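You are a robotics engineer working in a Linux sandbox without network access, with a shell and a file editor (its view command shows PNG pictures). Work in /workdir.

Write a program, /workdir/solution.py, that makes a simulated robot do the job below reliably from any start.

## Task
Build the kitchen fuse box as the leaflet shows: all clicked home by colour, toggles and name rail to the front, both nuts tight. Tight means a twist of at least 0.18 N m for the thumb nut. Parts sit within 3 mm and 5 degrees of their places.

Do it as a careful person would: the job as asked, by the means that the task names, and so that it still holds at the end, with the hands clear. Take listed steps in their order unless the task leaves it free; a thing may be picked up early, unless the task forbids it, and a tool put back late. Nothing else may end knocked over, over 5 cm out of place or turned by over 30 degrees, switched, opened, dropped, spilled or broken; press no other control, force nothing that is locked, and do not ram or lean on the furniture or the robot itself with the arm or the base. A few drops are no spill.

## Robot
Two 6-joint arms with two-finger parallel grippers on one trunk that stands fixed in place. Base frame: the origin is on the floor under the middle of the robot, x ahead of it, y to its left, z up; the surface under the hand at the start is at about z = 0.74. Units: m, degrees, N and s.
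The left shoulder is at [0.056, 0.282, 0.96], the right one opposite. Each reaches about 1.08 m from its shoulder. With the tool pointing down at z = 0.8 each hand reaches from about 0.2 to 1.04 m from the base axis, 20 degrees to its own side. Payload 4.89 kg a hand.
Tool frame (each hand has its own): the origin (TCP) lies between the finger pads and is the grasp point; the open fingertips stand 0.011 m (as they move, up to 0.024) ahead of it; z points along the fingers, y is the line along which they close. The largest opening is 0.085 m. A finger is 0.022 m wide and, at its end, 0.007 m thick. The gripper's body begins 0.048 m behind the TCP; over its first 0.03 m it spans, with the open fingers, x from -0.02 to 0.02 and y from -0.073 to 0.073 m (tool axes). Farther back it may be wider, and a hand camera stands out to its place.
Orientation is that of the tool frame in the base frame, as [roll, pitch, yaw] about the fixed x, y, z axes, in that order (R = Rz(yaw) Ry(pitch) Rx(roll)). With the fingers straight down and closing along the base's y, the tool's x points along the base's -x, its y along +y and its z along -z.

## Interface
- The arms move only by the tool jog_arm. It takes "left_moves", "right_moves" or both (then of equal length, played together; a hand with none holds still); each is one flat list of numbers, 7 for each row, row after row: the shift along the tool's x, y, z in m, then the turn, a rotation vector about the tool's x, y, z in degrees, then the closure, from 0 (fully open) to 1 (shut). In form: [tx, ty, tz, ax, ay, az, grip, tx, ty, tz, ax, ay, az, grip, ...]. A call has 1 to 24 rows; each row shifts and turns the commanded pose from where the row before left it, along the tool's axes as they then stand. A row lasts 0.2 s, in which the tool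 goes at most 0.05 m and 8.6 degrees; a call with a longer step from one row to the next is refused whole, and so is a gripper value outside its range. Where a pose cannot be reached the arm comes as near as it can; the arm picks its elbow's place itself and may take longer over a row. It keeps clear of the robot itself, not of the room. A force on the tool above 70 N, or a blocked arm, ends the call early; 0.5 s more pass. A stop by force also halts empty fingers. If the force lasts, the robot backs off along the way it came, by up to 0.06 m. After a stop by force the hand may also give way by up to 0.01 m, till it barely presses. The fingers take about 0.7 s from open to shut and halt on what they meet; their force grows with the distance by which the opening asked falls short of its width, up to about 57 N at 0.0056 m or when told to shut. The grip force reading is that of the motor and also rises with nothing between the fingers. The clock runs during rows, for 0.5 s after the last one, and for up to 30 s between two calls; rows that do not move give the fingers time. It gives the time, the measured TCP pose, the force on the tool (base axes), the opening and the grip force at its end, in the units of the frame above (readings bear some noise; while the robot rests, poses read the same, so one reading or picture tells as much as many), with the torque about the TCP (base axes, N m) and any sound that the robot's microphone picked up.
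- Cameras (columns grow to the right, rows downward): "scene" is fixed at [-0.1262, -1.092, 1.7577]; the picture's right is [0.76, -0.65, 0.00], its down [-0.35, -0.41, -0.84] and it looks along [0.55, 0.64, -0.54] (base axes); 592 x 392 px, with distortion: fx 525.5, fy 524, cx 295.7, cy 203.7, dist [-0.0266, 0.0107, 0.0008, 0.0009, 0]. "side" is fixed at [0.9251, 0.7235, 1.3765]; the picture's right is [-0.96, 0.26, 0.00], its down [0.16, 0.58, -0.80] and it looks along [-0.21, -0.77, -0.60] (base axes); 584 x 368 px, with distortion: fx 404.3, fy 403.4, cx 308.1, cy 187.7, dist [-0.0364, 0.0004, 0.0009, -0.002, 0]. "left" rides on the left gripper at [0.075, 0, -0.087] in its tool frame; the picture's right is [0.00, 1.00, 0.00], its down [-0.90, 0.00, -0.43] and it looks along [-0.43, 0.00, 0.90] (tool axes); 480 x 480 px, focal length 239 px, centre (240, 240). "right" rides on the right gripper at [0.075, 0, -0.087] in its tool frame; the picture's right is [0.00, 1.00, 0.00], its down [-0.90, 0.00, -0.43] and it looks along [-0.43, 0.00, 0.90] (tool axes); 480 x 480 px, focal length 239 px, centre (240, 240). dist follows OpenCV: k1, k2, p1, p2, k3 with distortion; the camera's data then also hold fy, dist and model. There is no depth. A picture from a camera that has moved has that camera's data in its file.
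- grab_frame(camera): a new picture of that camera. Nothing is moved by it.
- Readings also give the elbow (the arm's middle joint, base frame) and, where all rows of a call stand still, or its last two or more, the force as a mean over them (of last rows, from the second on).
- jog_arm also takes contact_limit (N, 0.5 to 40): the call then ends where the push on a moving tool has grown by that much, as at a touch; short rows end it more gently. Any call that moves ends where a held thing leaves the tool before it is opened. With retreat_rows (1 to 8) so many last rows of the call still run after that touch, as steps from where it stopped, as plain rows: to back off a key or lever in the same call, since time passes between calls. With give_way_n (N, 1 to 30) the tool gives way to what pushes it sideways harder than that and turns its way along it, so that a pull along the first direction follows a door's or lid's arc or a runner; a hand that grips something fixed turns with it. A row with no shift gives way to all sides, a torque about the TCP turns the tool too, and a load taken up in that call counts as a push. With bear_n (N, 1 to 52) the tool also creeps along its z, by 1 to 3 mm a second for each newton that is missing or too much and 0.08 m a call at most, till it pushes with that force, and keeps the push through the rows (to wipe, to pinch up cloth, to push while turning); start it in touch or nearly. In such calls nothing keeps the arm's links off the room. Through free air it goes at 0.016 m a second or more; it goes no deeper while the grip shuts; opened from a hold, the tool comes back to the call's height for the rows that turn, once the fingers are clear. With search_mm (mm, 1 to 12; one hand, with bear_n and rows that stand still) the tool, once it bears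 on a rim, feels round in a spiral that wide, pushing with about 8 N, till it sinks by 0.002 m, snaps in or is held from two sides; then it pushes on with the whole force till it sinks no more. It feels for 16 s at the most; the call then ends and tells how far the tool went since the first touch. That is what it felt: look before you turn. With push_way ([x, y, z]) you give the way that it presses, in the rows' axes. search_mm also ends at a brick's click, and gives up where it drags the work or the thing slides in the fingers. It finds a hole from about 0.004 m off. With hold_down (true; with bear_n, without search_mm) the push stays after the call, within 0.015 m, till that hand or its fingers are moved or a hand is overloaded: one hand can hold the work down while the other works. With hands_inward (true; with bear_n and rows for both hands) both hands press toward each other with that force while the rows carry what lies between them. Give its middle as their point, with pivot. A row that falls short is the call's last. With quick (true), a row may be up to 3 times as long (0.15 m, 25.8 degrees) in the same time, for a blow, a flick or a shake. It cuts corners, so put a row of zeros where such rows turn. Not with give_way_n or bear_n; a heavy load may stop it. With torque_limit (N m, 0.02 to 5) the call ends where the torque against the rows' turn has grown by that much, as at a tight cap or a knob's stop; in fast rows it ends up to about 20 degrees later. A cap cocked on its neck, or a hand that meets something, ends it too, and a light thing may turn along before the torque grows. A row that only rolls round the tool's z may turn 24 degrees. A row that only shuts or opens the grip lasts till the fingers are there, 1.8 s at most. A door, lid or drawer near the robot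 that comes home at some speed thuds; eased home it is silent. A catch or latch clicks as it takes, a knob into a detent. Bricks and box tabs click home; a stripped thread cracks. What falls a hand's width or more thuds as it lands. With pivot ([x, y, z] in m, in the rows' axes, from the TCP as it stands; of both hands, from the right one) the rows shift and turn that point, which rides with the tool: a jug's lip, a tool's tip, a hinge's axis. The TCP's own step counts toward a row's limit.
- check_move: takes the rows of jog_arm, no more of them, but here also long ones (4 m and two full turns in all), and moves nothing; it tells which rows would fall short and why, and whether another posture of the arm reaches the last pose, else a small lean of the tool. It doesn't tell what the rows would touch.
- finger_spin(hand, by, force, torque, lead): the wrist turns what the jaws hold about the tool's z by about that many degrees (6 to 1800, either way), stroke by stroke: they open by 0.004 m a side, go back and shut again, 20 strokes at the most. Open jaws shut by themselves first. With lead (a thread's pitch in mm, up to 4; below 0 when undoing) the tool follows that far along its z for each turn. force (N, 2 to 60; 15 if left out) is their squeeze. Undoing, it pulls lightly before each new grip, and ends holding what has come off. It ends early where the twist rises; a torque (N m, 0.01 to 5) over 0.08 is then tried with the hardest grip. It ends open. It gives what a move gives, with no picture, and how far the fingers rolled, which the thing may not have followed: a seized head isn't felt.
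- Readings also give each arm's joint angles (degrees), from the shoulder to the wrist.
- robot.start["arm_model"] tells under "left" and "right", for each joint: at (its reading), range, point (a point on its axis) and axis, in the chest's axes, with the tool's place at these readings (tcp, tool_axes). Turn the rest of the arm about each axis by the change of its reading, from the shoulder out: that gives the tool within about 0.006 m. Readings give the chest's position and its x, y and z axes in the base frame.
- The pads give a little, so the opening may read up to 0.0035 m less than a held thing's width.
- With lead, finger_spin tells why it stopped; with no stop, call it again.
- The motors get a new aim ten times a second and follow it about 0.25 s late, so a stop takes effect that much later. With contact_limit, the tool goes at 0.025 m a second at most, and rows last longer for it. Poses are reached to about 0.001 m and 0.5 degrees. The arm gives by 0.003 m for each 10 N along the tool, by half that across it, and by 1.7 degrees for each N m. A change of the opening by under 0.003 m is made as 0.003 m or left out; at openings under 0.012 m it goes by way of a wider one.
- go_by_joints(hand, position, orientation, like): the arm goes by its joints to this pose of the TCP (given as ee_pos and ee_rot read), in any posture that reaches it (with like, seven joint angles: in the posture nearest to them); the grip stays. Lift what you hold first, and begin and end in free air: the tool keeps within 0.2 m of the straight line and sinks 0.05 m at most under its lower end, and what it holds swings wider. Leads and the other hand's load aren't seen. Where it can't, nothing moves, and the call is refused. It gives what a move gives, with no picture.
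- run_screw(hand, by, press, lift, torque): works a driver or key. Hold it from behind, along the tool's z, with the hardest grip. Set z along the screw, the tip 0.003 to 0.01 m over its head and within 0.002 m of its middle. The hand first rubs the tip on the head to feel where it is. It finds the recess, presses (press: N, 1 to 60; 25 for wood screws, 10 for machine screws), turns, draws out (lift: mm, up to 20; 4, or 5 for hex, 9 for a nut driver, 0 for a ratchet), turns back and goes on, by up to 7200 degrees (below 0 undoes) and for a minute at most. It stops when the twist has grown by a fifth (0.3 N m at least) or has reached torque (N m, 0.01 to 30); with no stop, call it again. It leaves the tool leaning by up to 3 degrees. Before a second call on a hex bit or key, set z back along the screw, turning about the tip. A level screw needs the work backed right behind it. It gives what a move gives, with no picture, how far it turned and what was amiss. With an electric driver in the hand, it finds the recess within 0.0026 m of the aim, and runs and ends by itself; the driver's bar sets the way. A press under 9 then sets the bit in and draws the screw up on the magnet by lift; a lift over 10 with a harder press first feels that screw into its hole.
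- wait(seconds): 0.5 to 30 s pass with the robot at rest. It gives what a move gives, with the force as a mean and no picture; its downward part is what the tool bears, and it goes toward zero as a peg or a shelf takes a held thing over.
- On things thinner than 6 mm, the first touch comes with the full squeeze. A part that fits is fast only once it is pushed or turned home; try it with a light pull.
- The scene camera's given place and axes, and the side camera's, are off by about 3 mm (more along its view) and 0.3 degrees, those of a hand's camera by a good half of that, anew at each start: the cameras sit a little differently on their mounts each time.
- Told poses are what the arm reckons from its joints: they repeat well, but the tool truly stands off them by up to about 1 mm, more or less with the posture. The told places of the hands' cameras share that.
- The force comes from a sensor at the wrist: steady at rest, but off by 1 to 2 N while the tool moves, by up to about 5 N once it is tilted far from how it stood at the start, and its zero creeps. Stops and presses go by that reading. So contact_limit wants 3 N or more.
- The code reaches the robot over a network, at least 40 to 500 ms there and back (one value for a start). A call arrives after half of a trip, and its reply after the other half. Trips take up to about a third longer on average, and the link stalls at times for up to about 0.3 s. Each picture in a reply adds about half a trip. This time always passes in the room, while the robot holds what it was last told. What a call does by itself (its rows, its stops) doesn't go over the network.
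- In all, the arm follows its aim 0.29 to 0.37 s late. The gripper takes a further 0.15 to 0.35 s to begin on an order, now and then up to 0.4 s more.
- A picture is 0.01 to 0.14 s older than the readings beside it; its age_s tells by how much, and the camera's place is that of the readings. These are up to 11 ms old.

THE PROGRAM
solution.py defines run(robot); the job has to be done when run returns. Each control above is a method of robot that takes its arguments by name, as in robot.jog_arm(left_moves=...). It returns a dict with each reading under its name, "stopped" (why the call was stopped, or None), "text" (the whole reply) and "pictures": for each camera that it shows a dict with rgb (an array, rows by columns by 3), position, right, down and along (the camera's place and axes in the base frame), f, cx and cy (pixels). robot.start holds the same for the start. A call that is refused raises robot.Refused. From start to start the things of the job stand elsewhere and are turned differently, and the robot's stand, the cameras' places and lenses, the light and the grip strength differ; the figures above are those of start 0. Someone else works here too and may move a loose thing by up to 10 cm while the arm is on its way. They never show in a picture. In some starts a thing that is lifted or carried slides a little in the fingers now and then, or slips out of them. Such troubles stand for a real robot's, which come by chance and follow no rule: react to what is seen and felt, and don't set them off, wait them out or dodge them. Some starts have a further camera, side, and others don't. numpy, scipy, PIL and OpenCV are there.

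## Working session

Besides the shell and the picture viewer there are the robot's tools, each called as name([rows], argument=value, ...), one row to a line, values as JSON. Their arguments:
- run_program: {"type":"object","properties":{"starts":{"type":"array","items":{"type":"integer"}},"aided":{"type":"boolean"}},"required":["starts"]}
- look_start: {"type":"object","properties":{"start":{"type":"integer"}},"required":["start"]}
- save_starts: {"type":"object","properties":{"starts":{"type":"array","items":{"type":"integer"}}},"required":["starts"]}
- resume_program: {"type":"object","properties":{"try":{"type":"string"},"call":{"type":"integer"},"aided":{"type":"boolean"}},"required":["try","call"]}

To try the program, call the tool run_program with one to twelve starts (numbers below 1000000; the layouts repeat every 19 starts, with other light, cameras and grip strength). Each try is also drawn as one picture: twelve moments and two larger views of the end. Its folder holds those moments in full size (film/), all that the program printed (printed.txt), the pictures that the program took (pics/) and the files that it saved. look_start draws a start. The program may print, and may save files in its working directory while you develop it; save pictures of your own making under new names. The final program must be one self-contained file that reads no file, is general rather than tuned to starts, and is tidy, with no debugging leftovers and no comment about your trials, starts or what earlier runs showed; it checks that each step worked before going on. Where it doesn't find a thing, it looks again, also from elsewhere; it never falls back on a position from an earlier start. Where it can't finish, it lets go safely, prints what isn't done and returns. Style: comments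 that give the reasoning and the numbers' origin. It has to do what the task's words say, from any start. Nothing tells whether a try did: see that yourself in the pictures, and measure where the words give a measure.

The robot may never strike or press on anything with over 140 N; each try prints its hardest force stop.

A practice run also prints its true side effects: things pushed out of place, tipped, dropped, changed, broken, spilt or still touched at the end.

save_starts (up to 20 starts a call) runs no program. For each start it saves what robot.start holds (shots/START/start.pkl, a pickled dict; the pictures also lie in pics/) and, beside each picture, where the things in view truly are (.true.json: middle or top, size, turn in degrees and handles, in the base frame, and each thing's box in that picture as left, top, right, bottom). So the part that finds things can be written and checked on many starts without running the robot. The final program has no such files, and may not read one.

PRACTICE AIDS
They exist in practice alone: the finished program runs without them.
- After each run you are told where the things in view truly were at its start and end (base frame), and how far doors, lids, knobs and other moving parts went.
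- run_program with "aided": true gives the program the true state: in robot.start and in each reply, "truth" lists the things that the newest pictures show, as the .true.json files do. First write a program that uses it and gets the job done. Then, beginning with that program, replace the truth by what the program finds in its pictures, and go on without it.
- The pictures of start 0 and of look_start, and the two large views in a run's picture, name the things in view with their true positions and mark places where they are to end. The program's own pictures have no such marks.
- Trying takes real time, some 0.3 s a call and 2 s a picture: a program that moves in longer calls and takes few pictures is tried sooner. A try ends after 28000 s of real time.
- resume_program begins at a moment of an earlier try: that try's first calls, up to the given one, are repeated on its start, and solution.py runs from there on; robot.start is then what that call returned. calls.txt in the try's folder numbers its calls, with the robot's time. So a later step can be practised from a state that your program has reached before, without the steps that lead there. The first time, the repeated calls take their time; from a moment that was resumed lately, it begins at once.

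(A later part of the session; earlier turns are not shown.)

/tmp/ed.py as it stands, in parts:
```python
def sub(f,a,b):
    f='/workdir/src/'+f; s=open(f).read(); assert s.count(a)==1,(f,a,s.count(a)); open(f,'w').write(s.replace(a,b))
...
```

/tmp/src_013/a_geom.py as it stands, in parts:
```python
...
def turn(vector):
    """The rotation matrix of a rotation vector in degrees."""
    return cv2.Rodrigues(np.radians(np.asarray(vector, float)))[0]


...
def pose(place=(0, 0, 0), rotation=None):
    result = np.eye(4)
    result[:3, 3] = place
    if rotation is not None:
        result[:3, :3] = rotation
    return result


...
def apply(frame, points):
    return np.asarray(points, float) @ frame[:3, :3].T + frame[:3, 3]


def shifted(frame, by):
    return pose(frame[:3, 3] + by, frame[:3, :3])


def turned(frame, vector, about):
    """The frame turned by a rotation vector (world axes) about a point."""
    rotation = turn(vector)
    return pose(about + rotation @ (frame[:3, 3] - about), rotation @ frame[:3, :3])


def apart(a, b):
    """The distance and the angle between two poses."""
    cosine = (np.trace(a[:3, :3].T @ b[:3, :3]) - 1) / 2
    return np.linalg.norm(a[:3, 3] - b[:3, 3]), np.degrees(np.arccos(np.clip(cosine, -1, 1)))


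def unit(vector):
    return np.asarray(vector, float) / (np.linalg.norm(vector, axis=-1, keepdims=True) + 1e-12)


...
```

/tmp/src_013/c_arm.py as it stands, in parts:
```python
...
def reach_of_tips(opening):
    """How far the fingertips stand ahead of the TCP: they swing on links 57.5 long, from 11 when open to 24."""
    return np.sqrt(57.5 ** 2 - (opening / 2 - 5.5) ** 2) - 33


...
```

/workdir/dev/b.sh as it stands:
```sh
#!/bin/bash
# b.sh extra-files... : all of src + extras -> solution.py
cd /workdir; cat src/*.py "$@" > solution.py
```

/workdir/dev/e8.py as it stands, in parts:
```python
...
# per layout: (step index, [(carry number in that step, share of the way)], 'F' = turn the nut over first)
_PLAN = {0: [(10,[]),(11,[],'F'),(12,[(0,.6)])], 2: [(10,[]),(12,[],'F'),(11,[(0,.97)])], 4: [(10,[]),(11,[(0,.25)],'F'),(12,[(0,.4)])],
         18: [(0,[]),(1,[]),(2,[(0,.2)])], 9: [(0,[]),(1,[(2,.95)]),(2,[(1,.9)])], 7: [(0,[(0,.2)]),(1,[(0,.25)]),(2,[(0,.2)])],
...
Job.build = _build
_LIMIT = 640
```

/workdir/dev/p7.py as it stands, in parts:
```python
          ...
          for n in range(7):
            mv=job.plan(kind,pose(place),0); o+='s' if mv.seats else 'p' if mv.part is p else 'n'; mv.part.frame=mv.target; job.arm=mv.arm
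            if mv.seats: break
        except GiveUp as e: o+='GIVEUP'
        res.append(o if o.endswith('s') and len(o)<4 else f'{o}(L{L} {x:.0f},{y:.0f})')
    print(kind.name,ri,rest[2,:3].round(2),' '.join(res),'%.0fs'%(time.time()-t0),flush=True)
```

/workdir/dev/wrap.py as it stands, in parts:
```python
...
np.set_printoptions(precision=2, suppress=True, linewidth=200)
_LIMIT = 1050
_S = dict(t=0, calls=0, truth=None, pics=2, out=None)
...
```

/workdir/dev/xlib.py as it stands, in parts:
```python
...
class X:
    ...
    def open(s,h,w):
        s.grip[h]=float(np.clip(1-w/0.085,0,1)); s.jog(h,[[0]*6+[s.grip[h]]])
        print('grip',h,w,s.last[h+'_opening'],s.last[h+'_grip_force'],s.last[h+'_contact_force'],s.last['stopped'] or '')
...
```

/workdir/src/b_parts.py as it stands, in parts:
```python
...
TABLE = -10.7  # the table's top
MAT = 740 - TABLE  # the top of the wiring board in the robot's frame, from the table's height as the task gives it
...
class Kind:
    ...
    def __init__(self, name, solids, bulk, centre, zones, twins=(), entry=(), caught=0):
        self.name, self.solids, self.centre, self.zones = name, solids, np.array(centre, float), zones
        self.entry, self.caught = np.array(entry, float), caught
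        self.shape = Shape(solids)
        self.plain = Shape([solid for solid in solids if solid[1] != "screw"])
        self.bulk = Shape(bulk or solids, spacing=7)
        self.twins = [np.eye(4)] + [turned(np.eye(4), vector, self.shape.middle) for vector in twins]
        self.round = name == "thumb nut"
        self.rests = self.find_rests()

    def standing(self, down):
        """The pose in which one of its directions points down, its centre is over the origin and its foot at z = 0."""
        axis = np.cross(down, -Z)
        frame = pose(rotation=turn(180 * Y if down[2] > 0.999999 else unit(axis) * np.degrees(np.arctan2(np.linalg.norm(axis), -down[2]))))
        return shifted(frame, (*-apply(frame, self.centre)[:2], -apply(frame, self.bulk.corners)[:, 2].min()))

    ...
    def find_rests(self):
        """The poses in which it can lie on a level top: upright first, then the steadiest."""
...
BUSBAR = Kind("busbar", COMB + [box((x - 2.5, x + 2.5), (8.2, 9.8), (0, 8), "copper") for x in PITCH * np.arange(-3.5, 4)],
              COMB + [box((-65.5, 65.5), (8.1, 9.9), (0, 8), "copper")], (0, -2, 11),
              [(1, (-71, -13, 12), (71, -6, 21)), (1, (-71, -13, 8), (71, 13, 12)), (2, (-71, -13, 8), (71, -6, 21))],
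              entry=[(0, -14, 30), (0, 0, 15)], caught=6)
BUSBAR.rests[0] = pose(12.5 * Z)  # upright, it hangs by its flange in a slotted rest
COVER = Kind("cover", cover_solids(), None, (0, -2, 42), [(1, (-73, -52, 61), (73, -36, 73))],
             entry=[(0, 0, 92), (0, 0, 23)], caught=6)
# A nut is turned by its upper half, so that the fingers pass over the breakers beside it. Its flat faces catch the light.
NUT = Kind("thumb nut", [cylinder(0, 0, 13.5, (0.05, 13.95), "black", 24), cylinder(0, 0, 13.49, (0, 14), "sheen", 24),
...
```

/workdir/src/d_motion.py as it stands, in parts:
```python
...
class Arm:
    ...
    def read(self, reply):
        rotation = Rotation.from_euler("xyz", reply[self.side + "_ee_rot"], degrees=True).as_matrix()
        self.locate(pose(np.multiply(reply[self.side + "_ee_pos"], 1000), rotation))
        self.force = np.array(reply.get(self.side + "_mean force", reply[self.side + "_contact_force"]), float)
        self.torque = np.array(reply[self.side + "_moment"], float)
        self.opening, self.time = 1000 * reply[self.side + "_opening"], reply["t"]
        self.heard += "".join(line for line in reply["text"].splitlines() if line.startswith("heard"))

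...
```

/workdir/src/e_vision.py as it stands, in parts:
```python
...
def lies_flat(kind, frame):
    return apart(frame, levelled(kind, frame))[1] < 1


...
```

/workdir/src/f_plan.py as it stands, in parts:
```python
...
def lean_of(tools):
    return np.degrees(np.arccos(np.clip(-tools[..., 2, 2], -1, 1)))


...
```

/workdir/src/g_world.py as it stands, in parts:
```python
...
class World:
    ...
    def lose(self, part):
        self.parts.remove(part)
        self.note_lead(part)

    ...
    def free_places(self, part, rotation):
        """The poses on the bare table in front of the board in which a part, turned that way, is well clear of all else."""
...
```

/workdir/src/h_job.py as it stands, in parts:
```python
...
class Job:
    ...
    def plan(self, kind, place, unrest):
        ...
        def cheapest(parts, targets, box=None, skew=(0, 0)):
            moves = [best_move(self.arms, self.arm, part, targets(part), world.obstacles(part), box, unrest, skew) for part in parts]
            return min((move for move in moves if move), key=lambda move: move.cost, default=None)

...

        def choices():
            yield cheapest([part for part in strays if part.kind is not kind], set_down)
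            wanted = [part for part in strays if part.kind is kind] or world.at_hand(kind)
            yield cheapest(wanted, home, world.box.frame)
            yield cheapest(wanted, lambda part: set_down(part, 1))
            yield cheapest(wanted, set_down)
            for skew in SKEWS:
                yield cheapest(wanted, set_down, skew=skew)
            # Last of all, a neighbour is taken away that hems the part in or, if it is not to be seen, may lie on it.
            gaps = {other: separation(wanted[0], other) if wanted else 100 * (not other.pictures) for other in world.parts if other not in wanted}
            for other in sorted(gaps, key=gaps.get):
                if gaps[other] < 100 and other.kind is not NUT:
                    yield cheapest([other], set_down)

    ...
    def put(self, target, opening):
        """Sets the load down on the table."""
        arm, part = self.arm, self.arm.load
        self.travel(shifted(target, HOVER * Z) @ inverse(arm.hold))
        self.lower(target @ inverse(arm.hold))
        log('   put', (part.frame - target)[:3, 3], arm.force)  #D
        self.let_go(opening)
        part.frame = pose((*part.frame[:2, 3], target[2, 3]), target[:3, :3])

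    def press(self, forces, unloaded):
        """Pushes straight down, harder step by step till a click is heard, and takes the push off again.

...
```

```bash
cd /workdir/dev; pkill -f p7.py; cat > _ed.py <<'EOF'
from ed import *
sub('b_parts.py', """              [(1, (-71, -13, 12), (71, -6, 21)), (1, (-71, -13, 8), (71, 13, 12)), (2, (-71, -13, 8), (71, -6, 21))],
""", """              [(1, (-71, -13, 12), (71, -6, 21)), (1, (-71, -13, 8), (71, 13, 12)), (2, (-71, -13, 8), (71, -6, 21)),
               (1, (-65, 8.1, 0), (65, 9.9, 8)), (2, (-65, 2, 0), (65, 8, 11.8))],
""")
sub('b_parts.py', """BUSBAR.rests[0] = pose(12.5 * Z)  # upright, it hangs by its flange in a slotted rest
""", """BUSBAR.rests[0] = pose(12.5 * Z)  # upright, it hangs by its flange in a slotted rest
# No grasp turns it from its edge on to its teeth, or from its back on to its edge; it has to be tilted past its balance.
BUSBAR.topples = [BUSBAR.standing(unit(down)) for down in ((0, -0.8, -0.6), (0, -0.9, 0.45))]
""")
sub('b_parts.py', """        self.rests = self.find_rests()
""", """        self.rests, self.topples = self.find_rests(), []
""")
sub('h_job.py', """        def choices():
""", """        def toppled(part):
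            return [(frame, 100 * rank + 0.04 * apart(frame, part.frame)[0]) for rank, tilted in enumerate(kind.topples)
                    for yaw in range(0, 360, 30) for frame in world.free_places(part, turn(yaw * Z) @ tilted[:3, :3])]

        def choices():
""")
sub('h_job.py', """            yield cheapest(wanted, set_down)
""", """            yield cheapest(wanted, toppled)
            yield cheapest(wanted, set_down)
""")
sub('h_job.py', """        part.frame = pose((*part.frame[:2, 3], target[2, 3]), target[:3, :3])
""", """        part.frame = pose((*part.frame[:2, 3], target[2, 3]), target[:3, :3])
        if not lies_flat(part.kind, target):
            self.world.lose(part)
""")
EOF
python _ed.py; python - <<'EOF'
s=open('p7.py').read()
s=s.replace("mv.part.frame=mv.target; job.arm=mv.arm","mv.part.frame=mv.target; job.arm=mv.arm\n            if V: print('   ',mv.facts,lean_of(mv.target@mv.grasp).round(),mv.target[2,:3].round(2),mv.opening,mv.release,apply(mv.grasp, reach_of_tips(mv.width) * Z).round(1))\n            if not lies_flat(mv.part.kind,mv.target):\n                o+='T'; up=kind.rests[1 if mv.target[2,2]>0 else 3][2,:3]; u=mv.target[:3,:3]@up; f=turned(mv.target,np.degrees(np.arccos(u[2]))*unit(np.cross(u,Z)),apply(mv.target,kind.centre)); p.frame=shifted(f,(MAT+TABLE-apply(f,kind.bulk.corners)[:,2].min())*Z)")
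s=s.replace("len(o)<4","len(o)<6")
open('p7.py','w').write(s)
EOF
export OMP_NUM_THREADS=1 OPENBLAS_NUM_THREADS=1; (timeout 400 python p7.py 1 "[11,0,10]" 6 > ../tmp/p7a.txt 2>&1 &) ; timeout 400 python p7.py 2 "[9]" 4 v; cat ../tmp/p7a.txt
```

```text
 plan busbar right seat (0, 0) cost 42 tests 4/372 room 2.4 6.0 zone 0 lean 21 0 w 7.0 16 17 tip [ 0.  -9.5 15. ]
    (0, 0) cost 42 tests 4/372 room 2.4 6.0 zone 0 0.0 [0. 0. 1.] 16 17 [ 0.  -9.5 15. ]
 plan busbar right seat (0, 0) cost 45 tests 7/196 room 2.4 6.0 zone 0 lean 21 0 w 7.0 16 17 tip [ 0.  -9.5 15. ]
    (0, 0) cost 45 tests 7/196 room 2.4 6.0 zone 0 0.0 [0. 0. 1.] 16 17 [ 0.  -9.5 15. ]
 plan busbar right seat (0, 0) cost 38 tests 3/289 room 2.4 6.0 zone 0 lean 21 0 w 7.0 16 17 tip [ 0.  -9.5 15. ]
    (0, 0) cost 38 tests 3/289 room 2.4 6.0 zone 0 0.0 [0. 0. 1.] 16 17 [ 0.  -9.5 15. ]
 plan busbar right seat (0, 0) cost 37 tests 4/400 room 2.4 6.0 zone 0 lean 21 0 w 7.0 16 17 tip [ 0.  -9.5 15. ]
    (0, 0) cost 37 tests 4/400 room 2.4 6.0 zone 0 0.0 [0. 0. 1.] 16 17 [ 0.  -9.5 15. ]
busbar 1 [0.  0.3 0.9] s s s s 7s
 plan busbar left put (0, 0) cost 223 tests 30/3441 room 2.6 6.0 zone 3 lean 26 63 w 1.8000000000000007 11 12 tip [0.  9.  4.5]
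    (0, 0) cost 223 tests 30/3441 room 2.6 6.0 zone 3 63.0 [ 0.   0.9 -0.5] 11 12 [0.  9.  4.5]
 plan busbar left put (0, 0) cost 49 tests 45/41744 room 6.0 2.6 zone 4 lean 0 37 w 11.8 28 17 tip [-0.   3.5  5.9]
    (0, 0) cost 49 tests 45/41744 room 6.0 2.6 zone 4 37.0 [0.  0.8 0.6] 28 17 [-0.   3.5  5.9]
 plan busbar left seat (0, 0) cost 45 tests 11/212 room 2.4 6.0 zone 0 lean 21 0 w 7.0 16 17 tip [-4.  -9.5 15. ]
    (0, 0) cost 45 tests 11/212 room 2.4 6.0 zone 0 0.0 [0. 0. 1.] 16 17 [-4.  -9.5 15. ]
 plan busbar right put (0, 0) cost 193 tests 11/5360 room 2.6 6.0 zone 3 lean 26 63 w 1.8000000000000007 11 12 tip [0.  9.  4.5]
    (0, 0) cost 193 tests 11/5360 room 2.6 6.0 zone 3 63.0 [ 0.   0.9 -0.5] 11 12 [0.  9.  4.5]
 plan busbar right put (0, 0) cost 48 tests 26/57891 room 6.0 2.6 zone 4 lean 0 37 w 11.8 28 17 tip [-0.   3.5  5.9]
    (0, 0) cost 48 tests 26/57891 room 6.0 2.6 zone 4 37.0 [0.  0.8 0.6] 28 17 [-0.   3.5  5.9]
 plan busbar right seat (0, 0) cost 46 tests 12/318 room 2.4 6.0 zone 0 lean 21 0 w 7.0 16 17 tip [ 8.  -9.5 15. ]
    (0, 0) cost 46 tests 12/318 room 2.4 6.0 zone 0 0.0 [0. 0. 1.] 16 17 [ 8.  -9.5 15. ]
 plan busbar right put (0, 0) cost 194 tests 12/4997 room 2.6 6.0 zone 3 lean 26 63 w 1.8000000000000007 11 12 tip [0.  9.  4.5]
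    (0, 0) cost 194 tests 12/4997 room 2.6 6.0 zone 3 63.0 [ 0.   0.9 -0.5] 11 12 [0.  9.  4.5]
 plan busbar right put (0, 0) cost 47 tests 40/64791 room 6.0 2.6 zone 4 lean 0 37 w 11.8 28 17 tip [-0.   3.5  5.9]
    (0, 0) cost 47 tests 40/64791 room 6.0 2.6 zone 4 37.0 [0.  0.8 0.6] 28 17 [-0.   3.5  5.9]
 plan busbar right seat (0, 0) cost 39 tests 3/355 room 2.4 6.0 zone 0 lean 21 0 w 7.0 16 17 tip [ 0.  -9.5 15. ]
    (0, 0) cost 39 tests 3/355 room 2.4 6.0 zone 0 0.0 [0. 0. 1.] 16 17 [ 0.  -9.5 15. ]
 plan busbar left put (0, 0) cost 230 tests 100/4871 room 2.6 6.0 zone 3 lean 26 63 w 1.8000000000000007 11 12 tip [0.  9.  4.5]
    (0, 0) cost 230 tests 100/4871 room 2.6 6.0 zone 3 63.0 [ 0.   0.9 -0.5] 11 12 [0.  9.  4.5]
 plan busbar left put (0, 0) cost 49 tests 41/64102 room 6.0 2.6 zone 4 lean 0 37 w 11.8 28 17 tip [-0.   3.5  5.9]
    (0, 0) cost 49 tests 41/64102 room 6.0 2.6 zone 4 37.0 [0.  0.8 0.6] 28 17 [-0.   3.5  5.9]
 plan busbar left seat (0, 0) cost 40 tests 3/380 room 2.4 6.0 zone 0 lean 21 0 w 7.0 16 17 tip [ 0.  -9.5 15. ]
    (0, 0) cost 40 tests 3/380 room 2.4 6.0 zone 0 0.0 [0. 0. 1.] 16 17 [ 0.  -9.5 15. ]
busbar 2 [-0.  -0.4 -0.9] pTpTs pTpTs pTpTs pTpTs 11s
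 plan cover left put (0, 0) cost 55 tests 4/22406 room 6.0 6.0 zone 0 lean 0 0 w 16.0 32 26 tip [  0. -44.  64.]
    (0, 0) cost 55 tests 4/22406 room 6.0 6.0 zone 0 0.0 [0. 0. 1.] 32 26 [  0. -44.  64.]
 plan busbar left put (0, 0) cost 63 tests 79/21403 room 6.0 2.6 zone 4 lean 0 37 w 11.8 28 17 tip [-0.   3.5  5.9]
    (0, 0) cost 63 tests 79/21403 room 6.0 2.6 zone 4 37.0 [0.  0.8 0.6] 28 17 [-0.   3.5  5.9]
 plan busbar left seat (0, 0) cost 40 tests 3/345 room 2.4 6.0 zone 0 lean 21 0 w 7.0 16 17 tip [ 0.  -9.5 15. ]
    (0, 0) cost 40 tests 3/345 room 2.4 6.0 zone 0 0.0 [0. 0. 1.] 16 17 [ 0.  -9.5 15. ]
 plan busbar right put (0, 0) cost 50 tests 22/47029 room 6.0 2.6 zone 4 lean 0 37 w 11.8 28 17 tip [-0.   3.5  5.9]
    (0, 0) cost 50 tests 22/47029 room 6.0 2.6 zone 4 37.0 [0.  0.8 0.6] 28 17 [-0.   3.5  5.9]
 plan busbar right seat (0, 0) cost 42 tests 4/378 room 2.4 6.0 zone 0 lean 21 0 w 7.0 16 17 tip [ 0.  -9.5 15. ]
    (0, 0) cost 42 tests 4/378 room 2.4 6.0 zone 0 0.0 [0. 0. 1.] 16 17 [ 0.  -9.5 15. ]
 plan busbar right put (0, 0) cost 51 tests 56/47312 room 6.0 2.6 zone 4 lean 0 37 w 11.8 28 17 tip [-0.   3.5  5.9]
    (0, 0) cost 51 tests 56/47312 room 6.0 2.6 zone 4 37.0 [0.  0.8 0.6] 28 17 [-0.   3.5  5.9]
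 plan busbar right seat (0, 0) cost 38 tests 4/330 room 2.4 6.0 zone 0 lean 21 0 w 7.0 16 17 tip [ 0.  -9.5 15. ]
    (0, 0) cost 38 tests 4/330 room 2.4 6.0 zone 0 0.0 [0. 0. 1.] 16 17 [ 0.  -9.5 15. ]
 plan busbar right put (0, 0) cost 50 tests 21/23656 room 6.0 2.6 zone 4 lean 0 37 w 11.8 28 17 tip [-0.   3.5  5.9]
    (0, 0) cost 50 tests 21/23656 room 6.0 2.6 zone 4 37.0 [0.  0.8 0.6] 28 17 [-0.   3.5  5.9]
 plan busbar right seat (0, 0) cost 41 tests 3/192 room 2.4 6.0 zone 0 lean 21 0 w 7.0 16 17 tip [ 0.  -9.5 15. ]
    (0, 0) cost 41 tests 3/192 room 2.4 6.0 zone 0 0.0 [0. 0. 1.] 16 17 [ 0.  -9.5 15. ]
busbar 3 [0. 1. 0.] npTs pTs pTs pTs 47s
 plan busbar right seat (0, 0) cost 78 tests 6/374 room 3.3 6.0 zone 0 lean 69 0 w 7.0 16 17 tip [ 0.  -9.5 15. ]
    (0, 0) cost 78 tests 6/374 room 3.3 6.0 zone 0 0.0 [0. 0. 1.] 16 17 [ 0.  -9.5 15. ]
 plan busbar right put (0, 0) cost 127 tests 81/59579 room 6.0 6.0 zone 2 lean 29 29 w 13.0 29 23 tip [ 1.9 -4.4 14.5]
    (0, 0) cost 127 tests 81/59579 room 6.0 6.0 zone 2 29.0 [ 0.  -0.9  0.4] 29 23 [ 1.9 -4.4 14.5]
 plan busbar right seat (0, 0) cost 79 tests 6/406 room 3.3 6.0 zone 0 lean 69 0 w 7.0 16 17 tip [ 0.  -9.5 15. ]
    (0, 0) cost 79 tests 6/406 room 3.3 6.0 zone 0 0.0 [0. 0. 1.] 16 17 [ 0.  -9.5 15. ]
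 plan busbar right seat (0, 0) cost 78 tests 6/398 room 3.3 6.0 zone 0 lean 69 0 w 7.0 16 17 tip [ 0.  -9.5 15. ]
    (0, 0) cost 78 tests 6/398 room 3.3 6.0 zone 0 0.0 [0. 0. 1.] 16 17 [ 0.  -9.5 15. ]
 plan busbar right seat (0, 0) cost 178 tests 197/204 room 1.6 4.5 zone 0 lean 70 20 w 7.0 16 17 tip [22.8 -9.5 17.8]
    (0, 0) cost 178 tests 197/204 room 1.6 4.5 zone 0 20.0 [0. 0. 1.] 16 17 [22.8 -9.5 17.8]
busbar 4 [ 0.  -0.9  0.4] s ps s s 7s
thumb nut 0 [0. 0. 1.] s s s s s s 13s
thumb nut 1 [ 1. -0.  0.] ps ps ps ps pps ps 16s
```

```bash
cd /workdir/dev; export OMP_NUM_THREADS=1 OPENBLAS_NUM_THREADS=1; timeout 500 python p1.py 0,1,2,3,4,5,6,7,8,9,10,11,12,13,14,15,16,17,18 > ../tmp/p1.txt 2>&1; cat ../tmp/p7a.txt; python - <<'EOF'
import re
for l in open('/workdir/tmp/p1.txt'):
    w=l.split(); print(*w[:4], 'moves',len(re.findall(r'[LR]\d+/',l)), re.findall(r'!\w+|FAIL|EXC.*',l))
EOF
```

```text
thumb nut 0 [0. 0. 1.] s s s s s s 13s
thumb nut 1 [ 1. -0.  0.] ps ps ps ps pps ps 16s
neutral bar 0 [0. 0. 1.] ns s s s s s 91s
neutral bar 1 [0. 1. 0.] ps ps nps ps pps nps 8s
neutral bar 2 [-0.  0. -1.] npps pps pps pps nppps npps 85s
neutral bar 3 [1. 0. 0.] nps ps nps ps ps ps 7s
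cover 0 [0. 0. 1.] s s s s s s 11s
0 0 t=299 cpu=17 moves 16 []
0 1 t=314 cpu=14 moves 18 []
1 0 t=306 cpu=13 moves 16 []
1 1 t=336 cpu=14 moves 18 []
2 0 t=252 cpu=12 moves 15 []
2 1 t=252 cpu=12 moves 15 []
3 0 t=300 cpu=14 moves 17 []
3 1 t=282 cpu=12 moves 16 []
4 0 t=322 cpu=14 moves 18 []
4 1 t=327 cpu=14 moves 18 []
5 0 t=335 cpu=16 moves 18 ['!earth']
5 1 t=318 cpu=12 moves 17 []
6 0 t=296 cpu=12 moves 17 []
6 1 t=291 cpu=11 moves 17 []
7 0 t=309 cpu=14 moves 17 []
7 1 t=316 cpu=13 moves 17 []
8 0 t=334 cpu=15 moves 19 ['!earth']
8 1 t=299 cpu=12 moves 16 []
9 0 t=326 cpu=13 moves 18 []
9 1 t=318 cpu=13 moves 18 []
10 0 t=304 cpu=12 moves 17 []
10 1 t=298 cpu=12 moves 17 []
11 0 t=303 cpu=13 moves 17 []
11 1 t=286 cpu=11 moves 16 []
12 0 t=304 cpu=13 moves 17 []
12 1 t=295 cpu=12 moves 16 []
13 0 t=320 cpu=13 moves 17 []
13 1 t=302 cpu=11 moves 16 []
14 0 t=315 cpu=13 moves 18 []
14 1 t=318 cpu=16 moves 18 []
15 0 t=313 cpu=14 moves 17 []
15 1 t=333 cpu=16 moves 18 []
16 0 t=299 cpu=13 moves 17 []
16 1 t=317 cpu=14 moves 18 []
17 0 t=343 cpu=16 moves 19 ['!earth']
17 1 t=304 cpu=12 moves 16 []
```

```bash
cd /workdir/dev; python - <<'EOF'
s=open('e8.py').read()
a=s.index("_PLAN = {0:"); b=s.index("         3: [(2,")
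s=s[:a]+"""_PLAN = {0: [(9,[(0,.15)]),(10,[(0,.9)]),(11,[(0,.95)]),(12,[(0,.85)])], 2: [(9,[(0,.55)]),(10,[(0,.97)]),(11,[(0,.75)]),(12,[(0,.1)])],
         4: [(0,[(1,.9)]),(1,[(1,.97)]),(2,[(1,.8)])], 18: [(0,[(0,.3),(2,.9)]),(1,[(0,.5)]),(2,[(0,.6)])],
         9: [(0,[]),(1,[(2,.95)]),(2,[(1,.9)])], 7: [(0,[(0,.2)]),(1,[(0,.25)]),(2,[(0,.2)])],
"""+s[b:]
s=s.replace("_LIMIT = 640","_LIMIT = 720")
open('e9.py','w').write(s)
EOF
sed -i 's/^_LIMIT = 1050/_LIMIT = 1600/' wrap.py; cd ..; dev/b.sh dev/wrap.py dev/e9.py && python -c "import ast;ast.parse(open('solution.py').read())"
```

```text
(no output)
```

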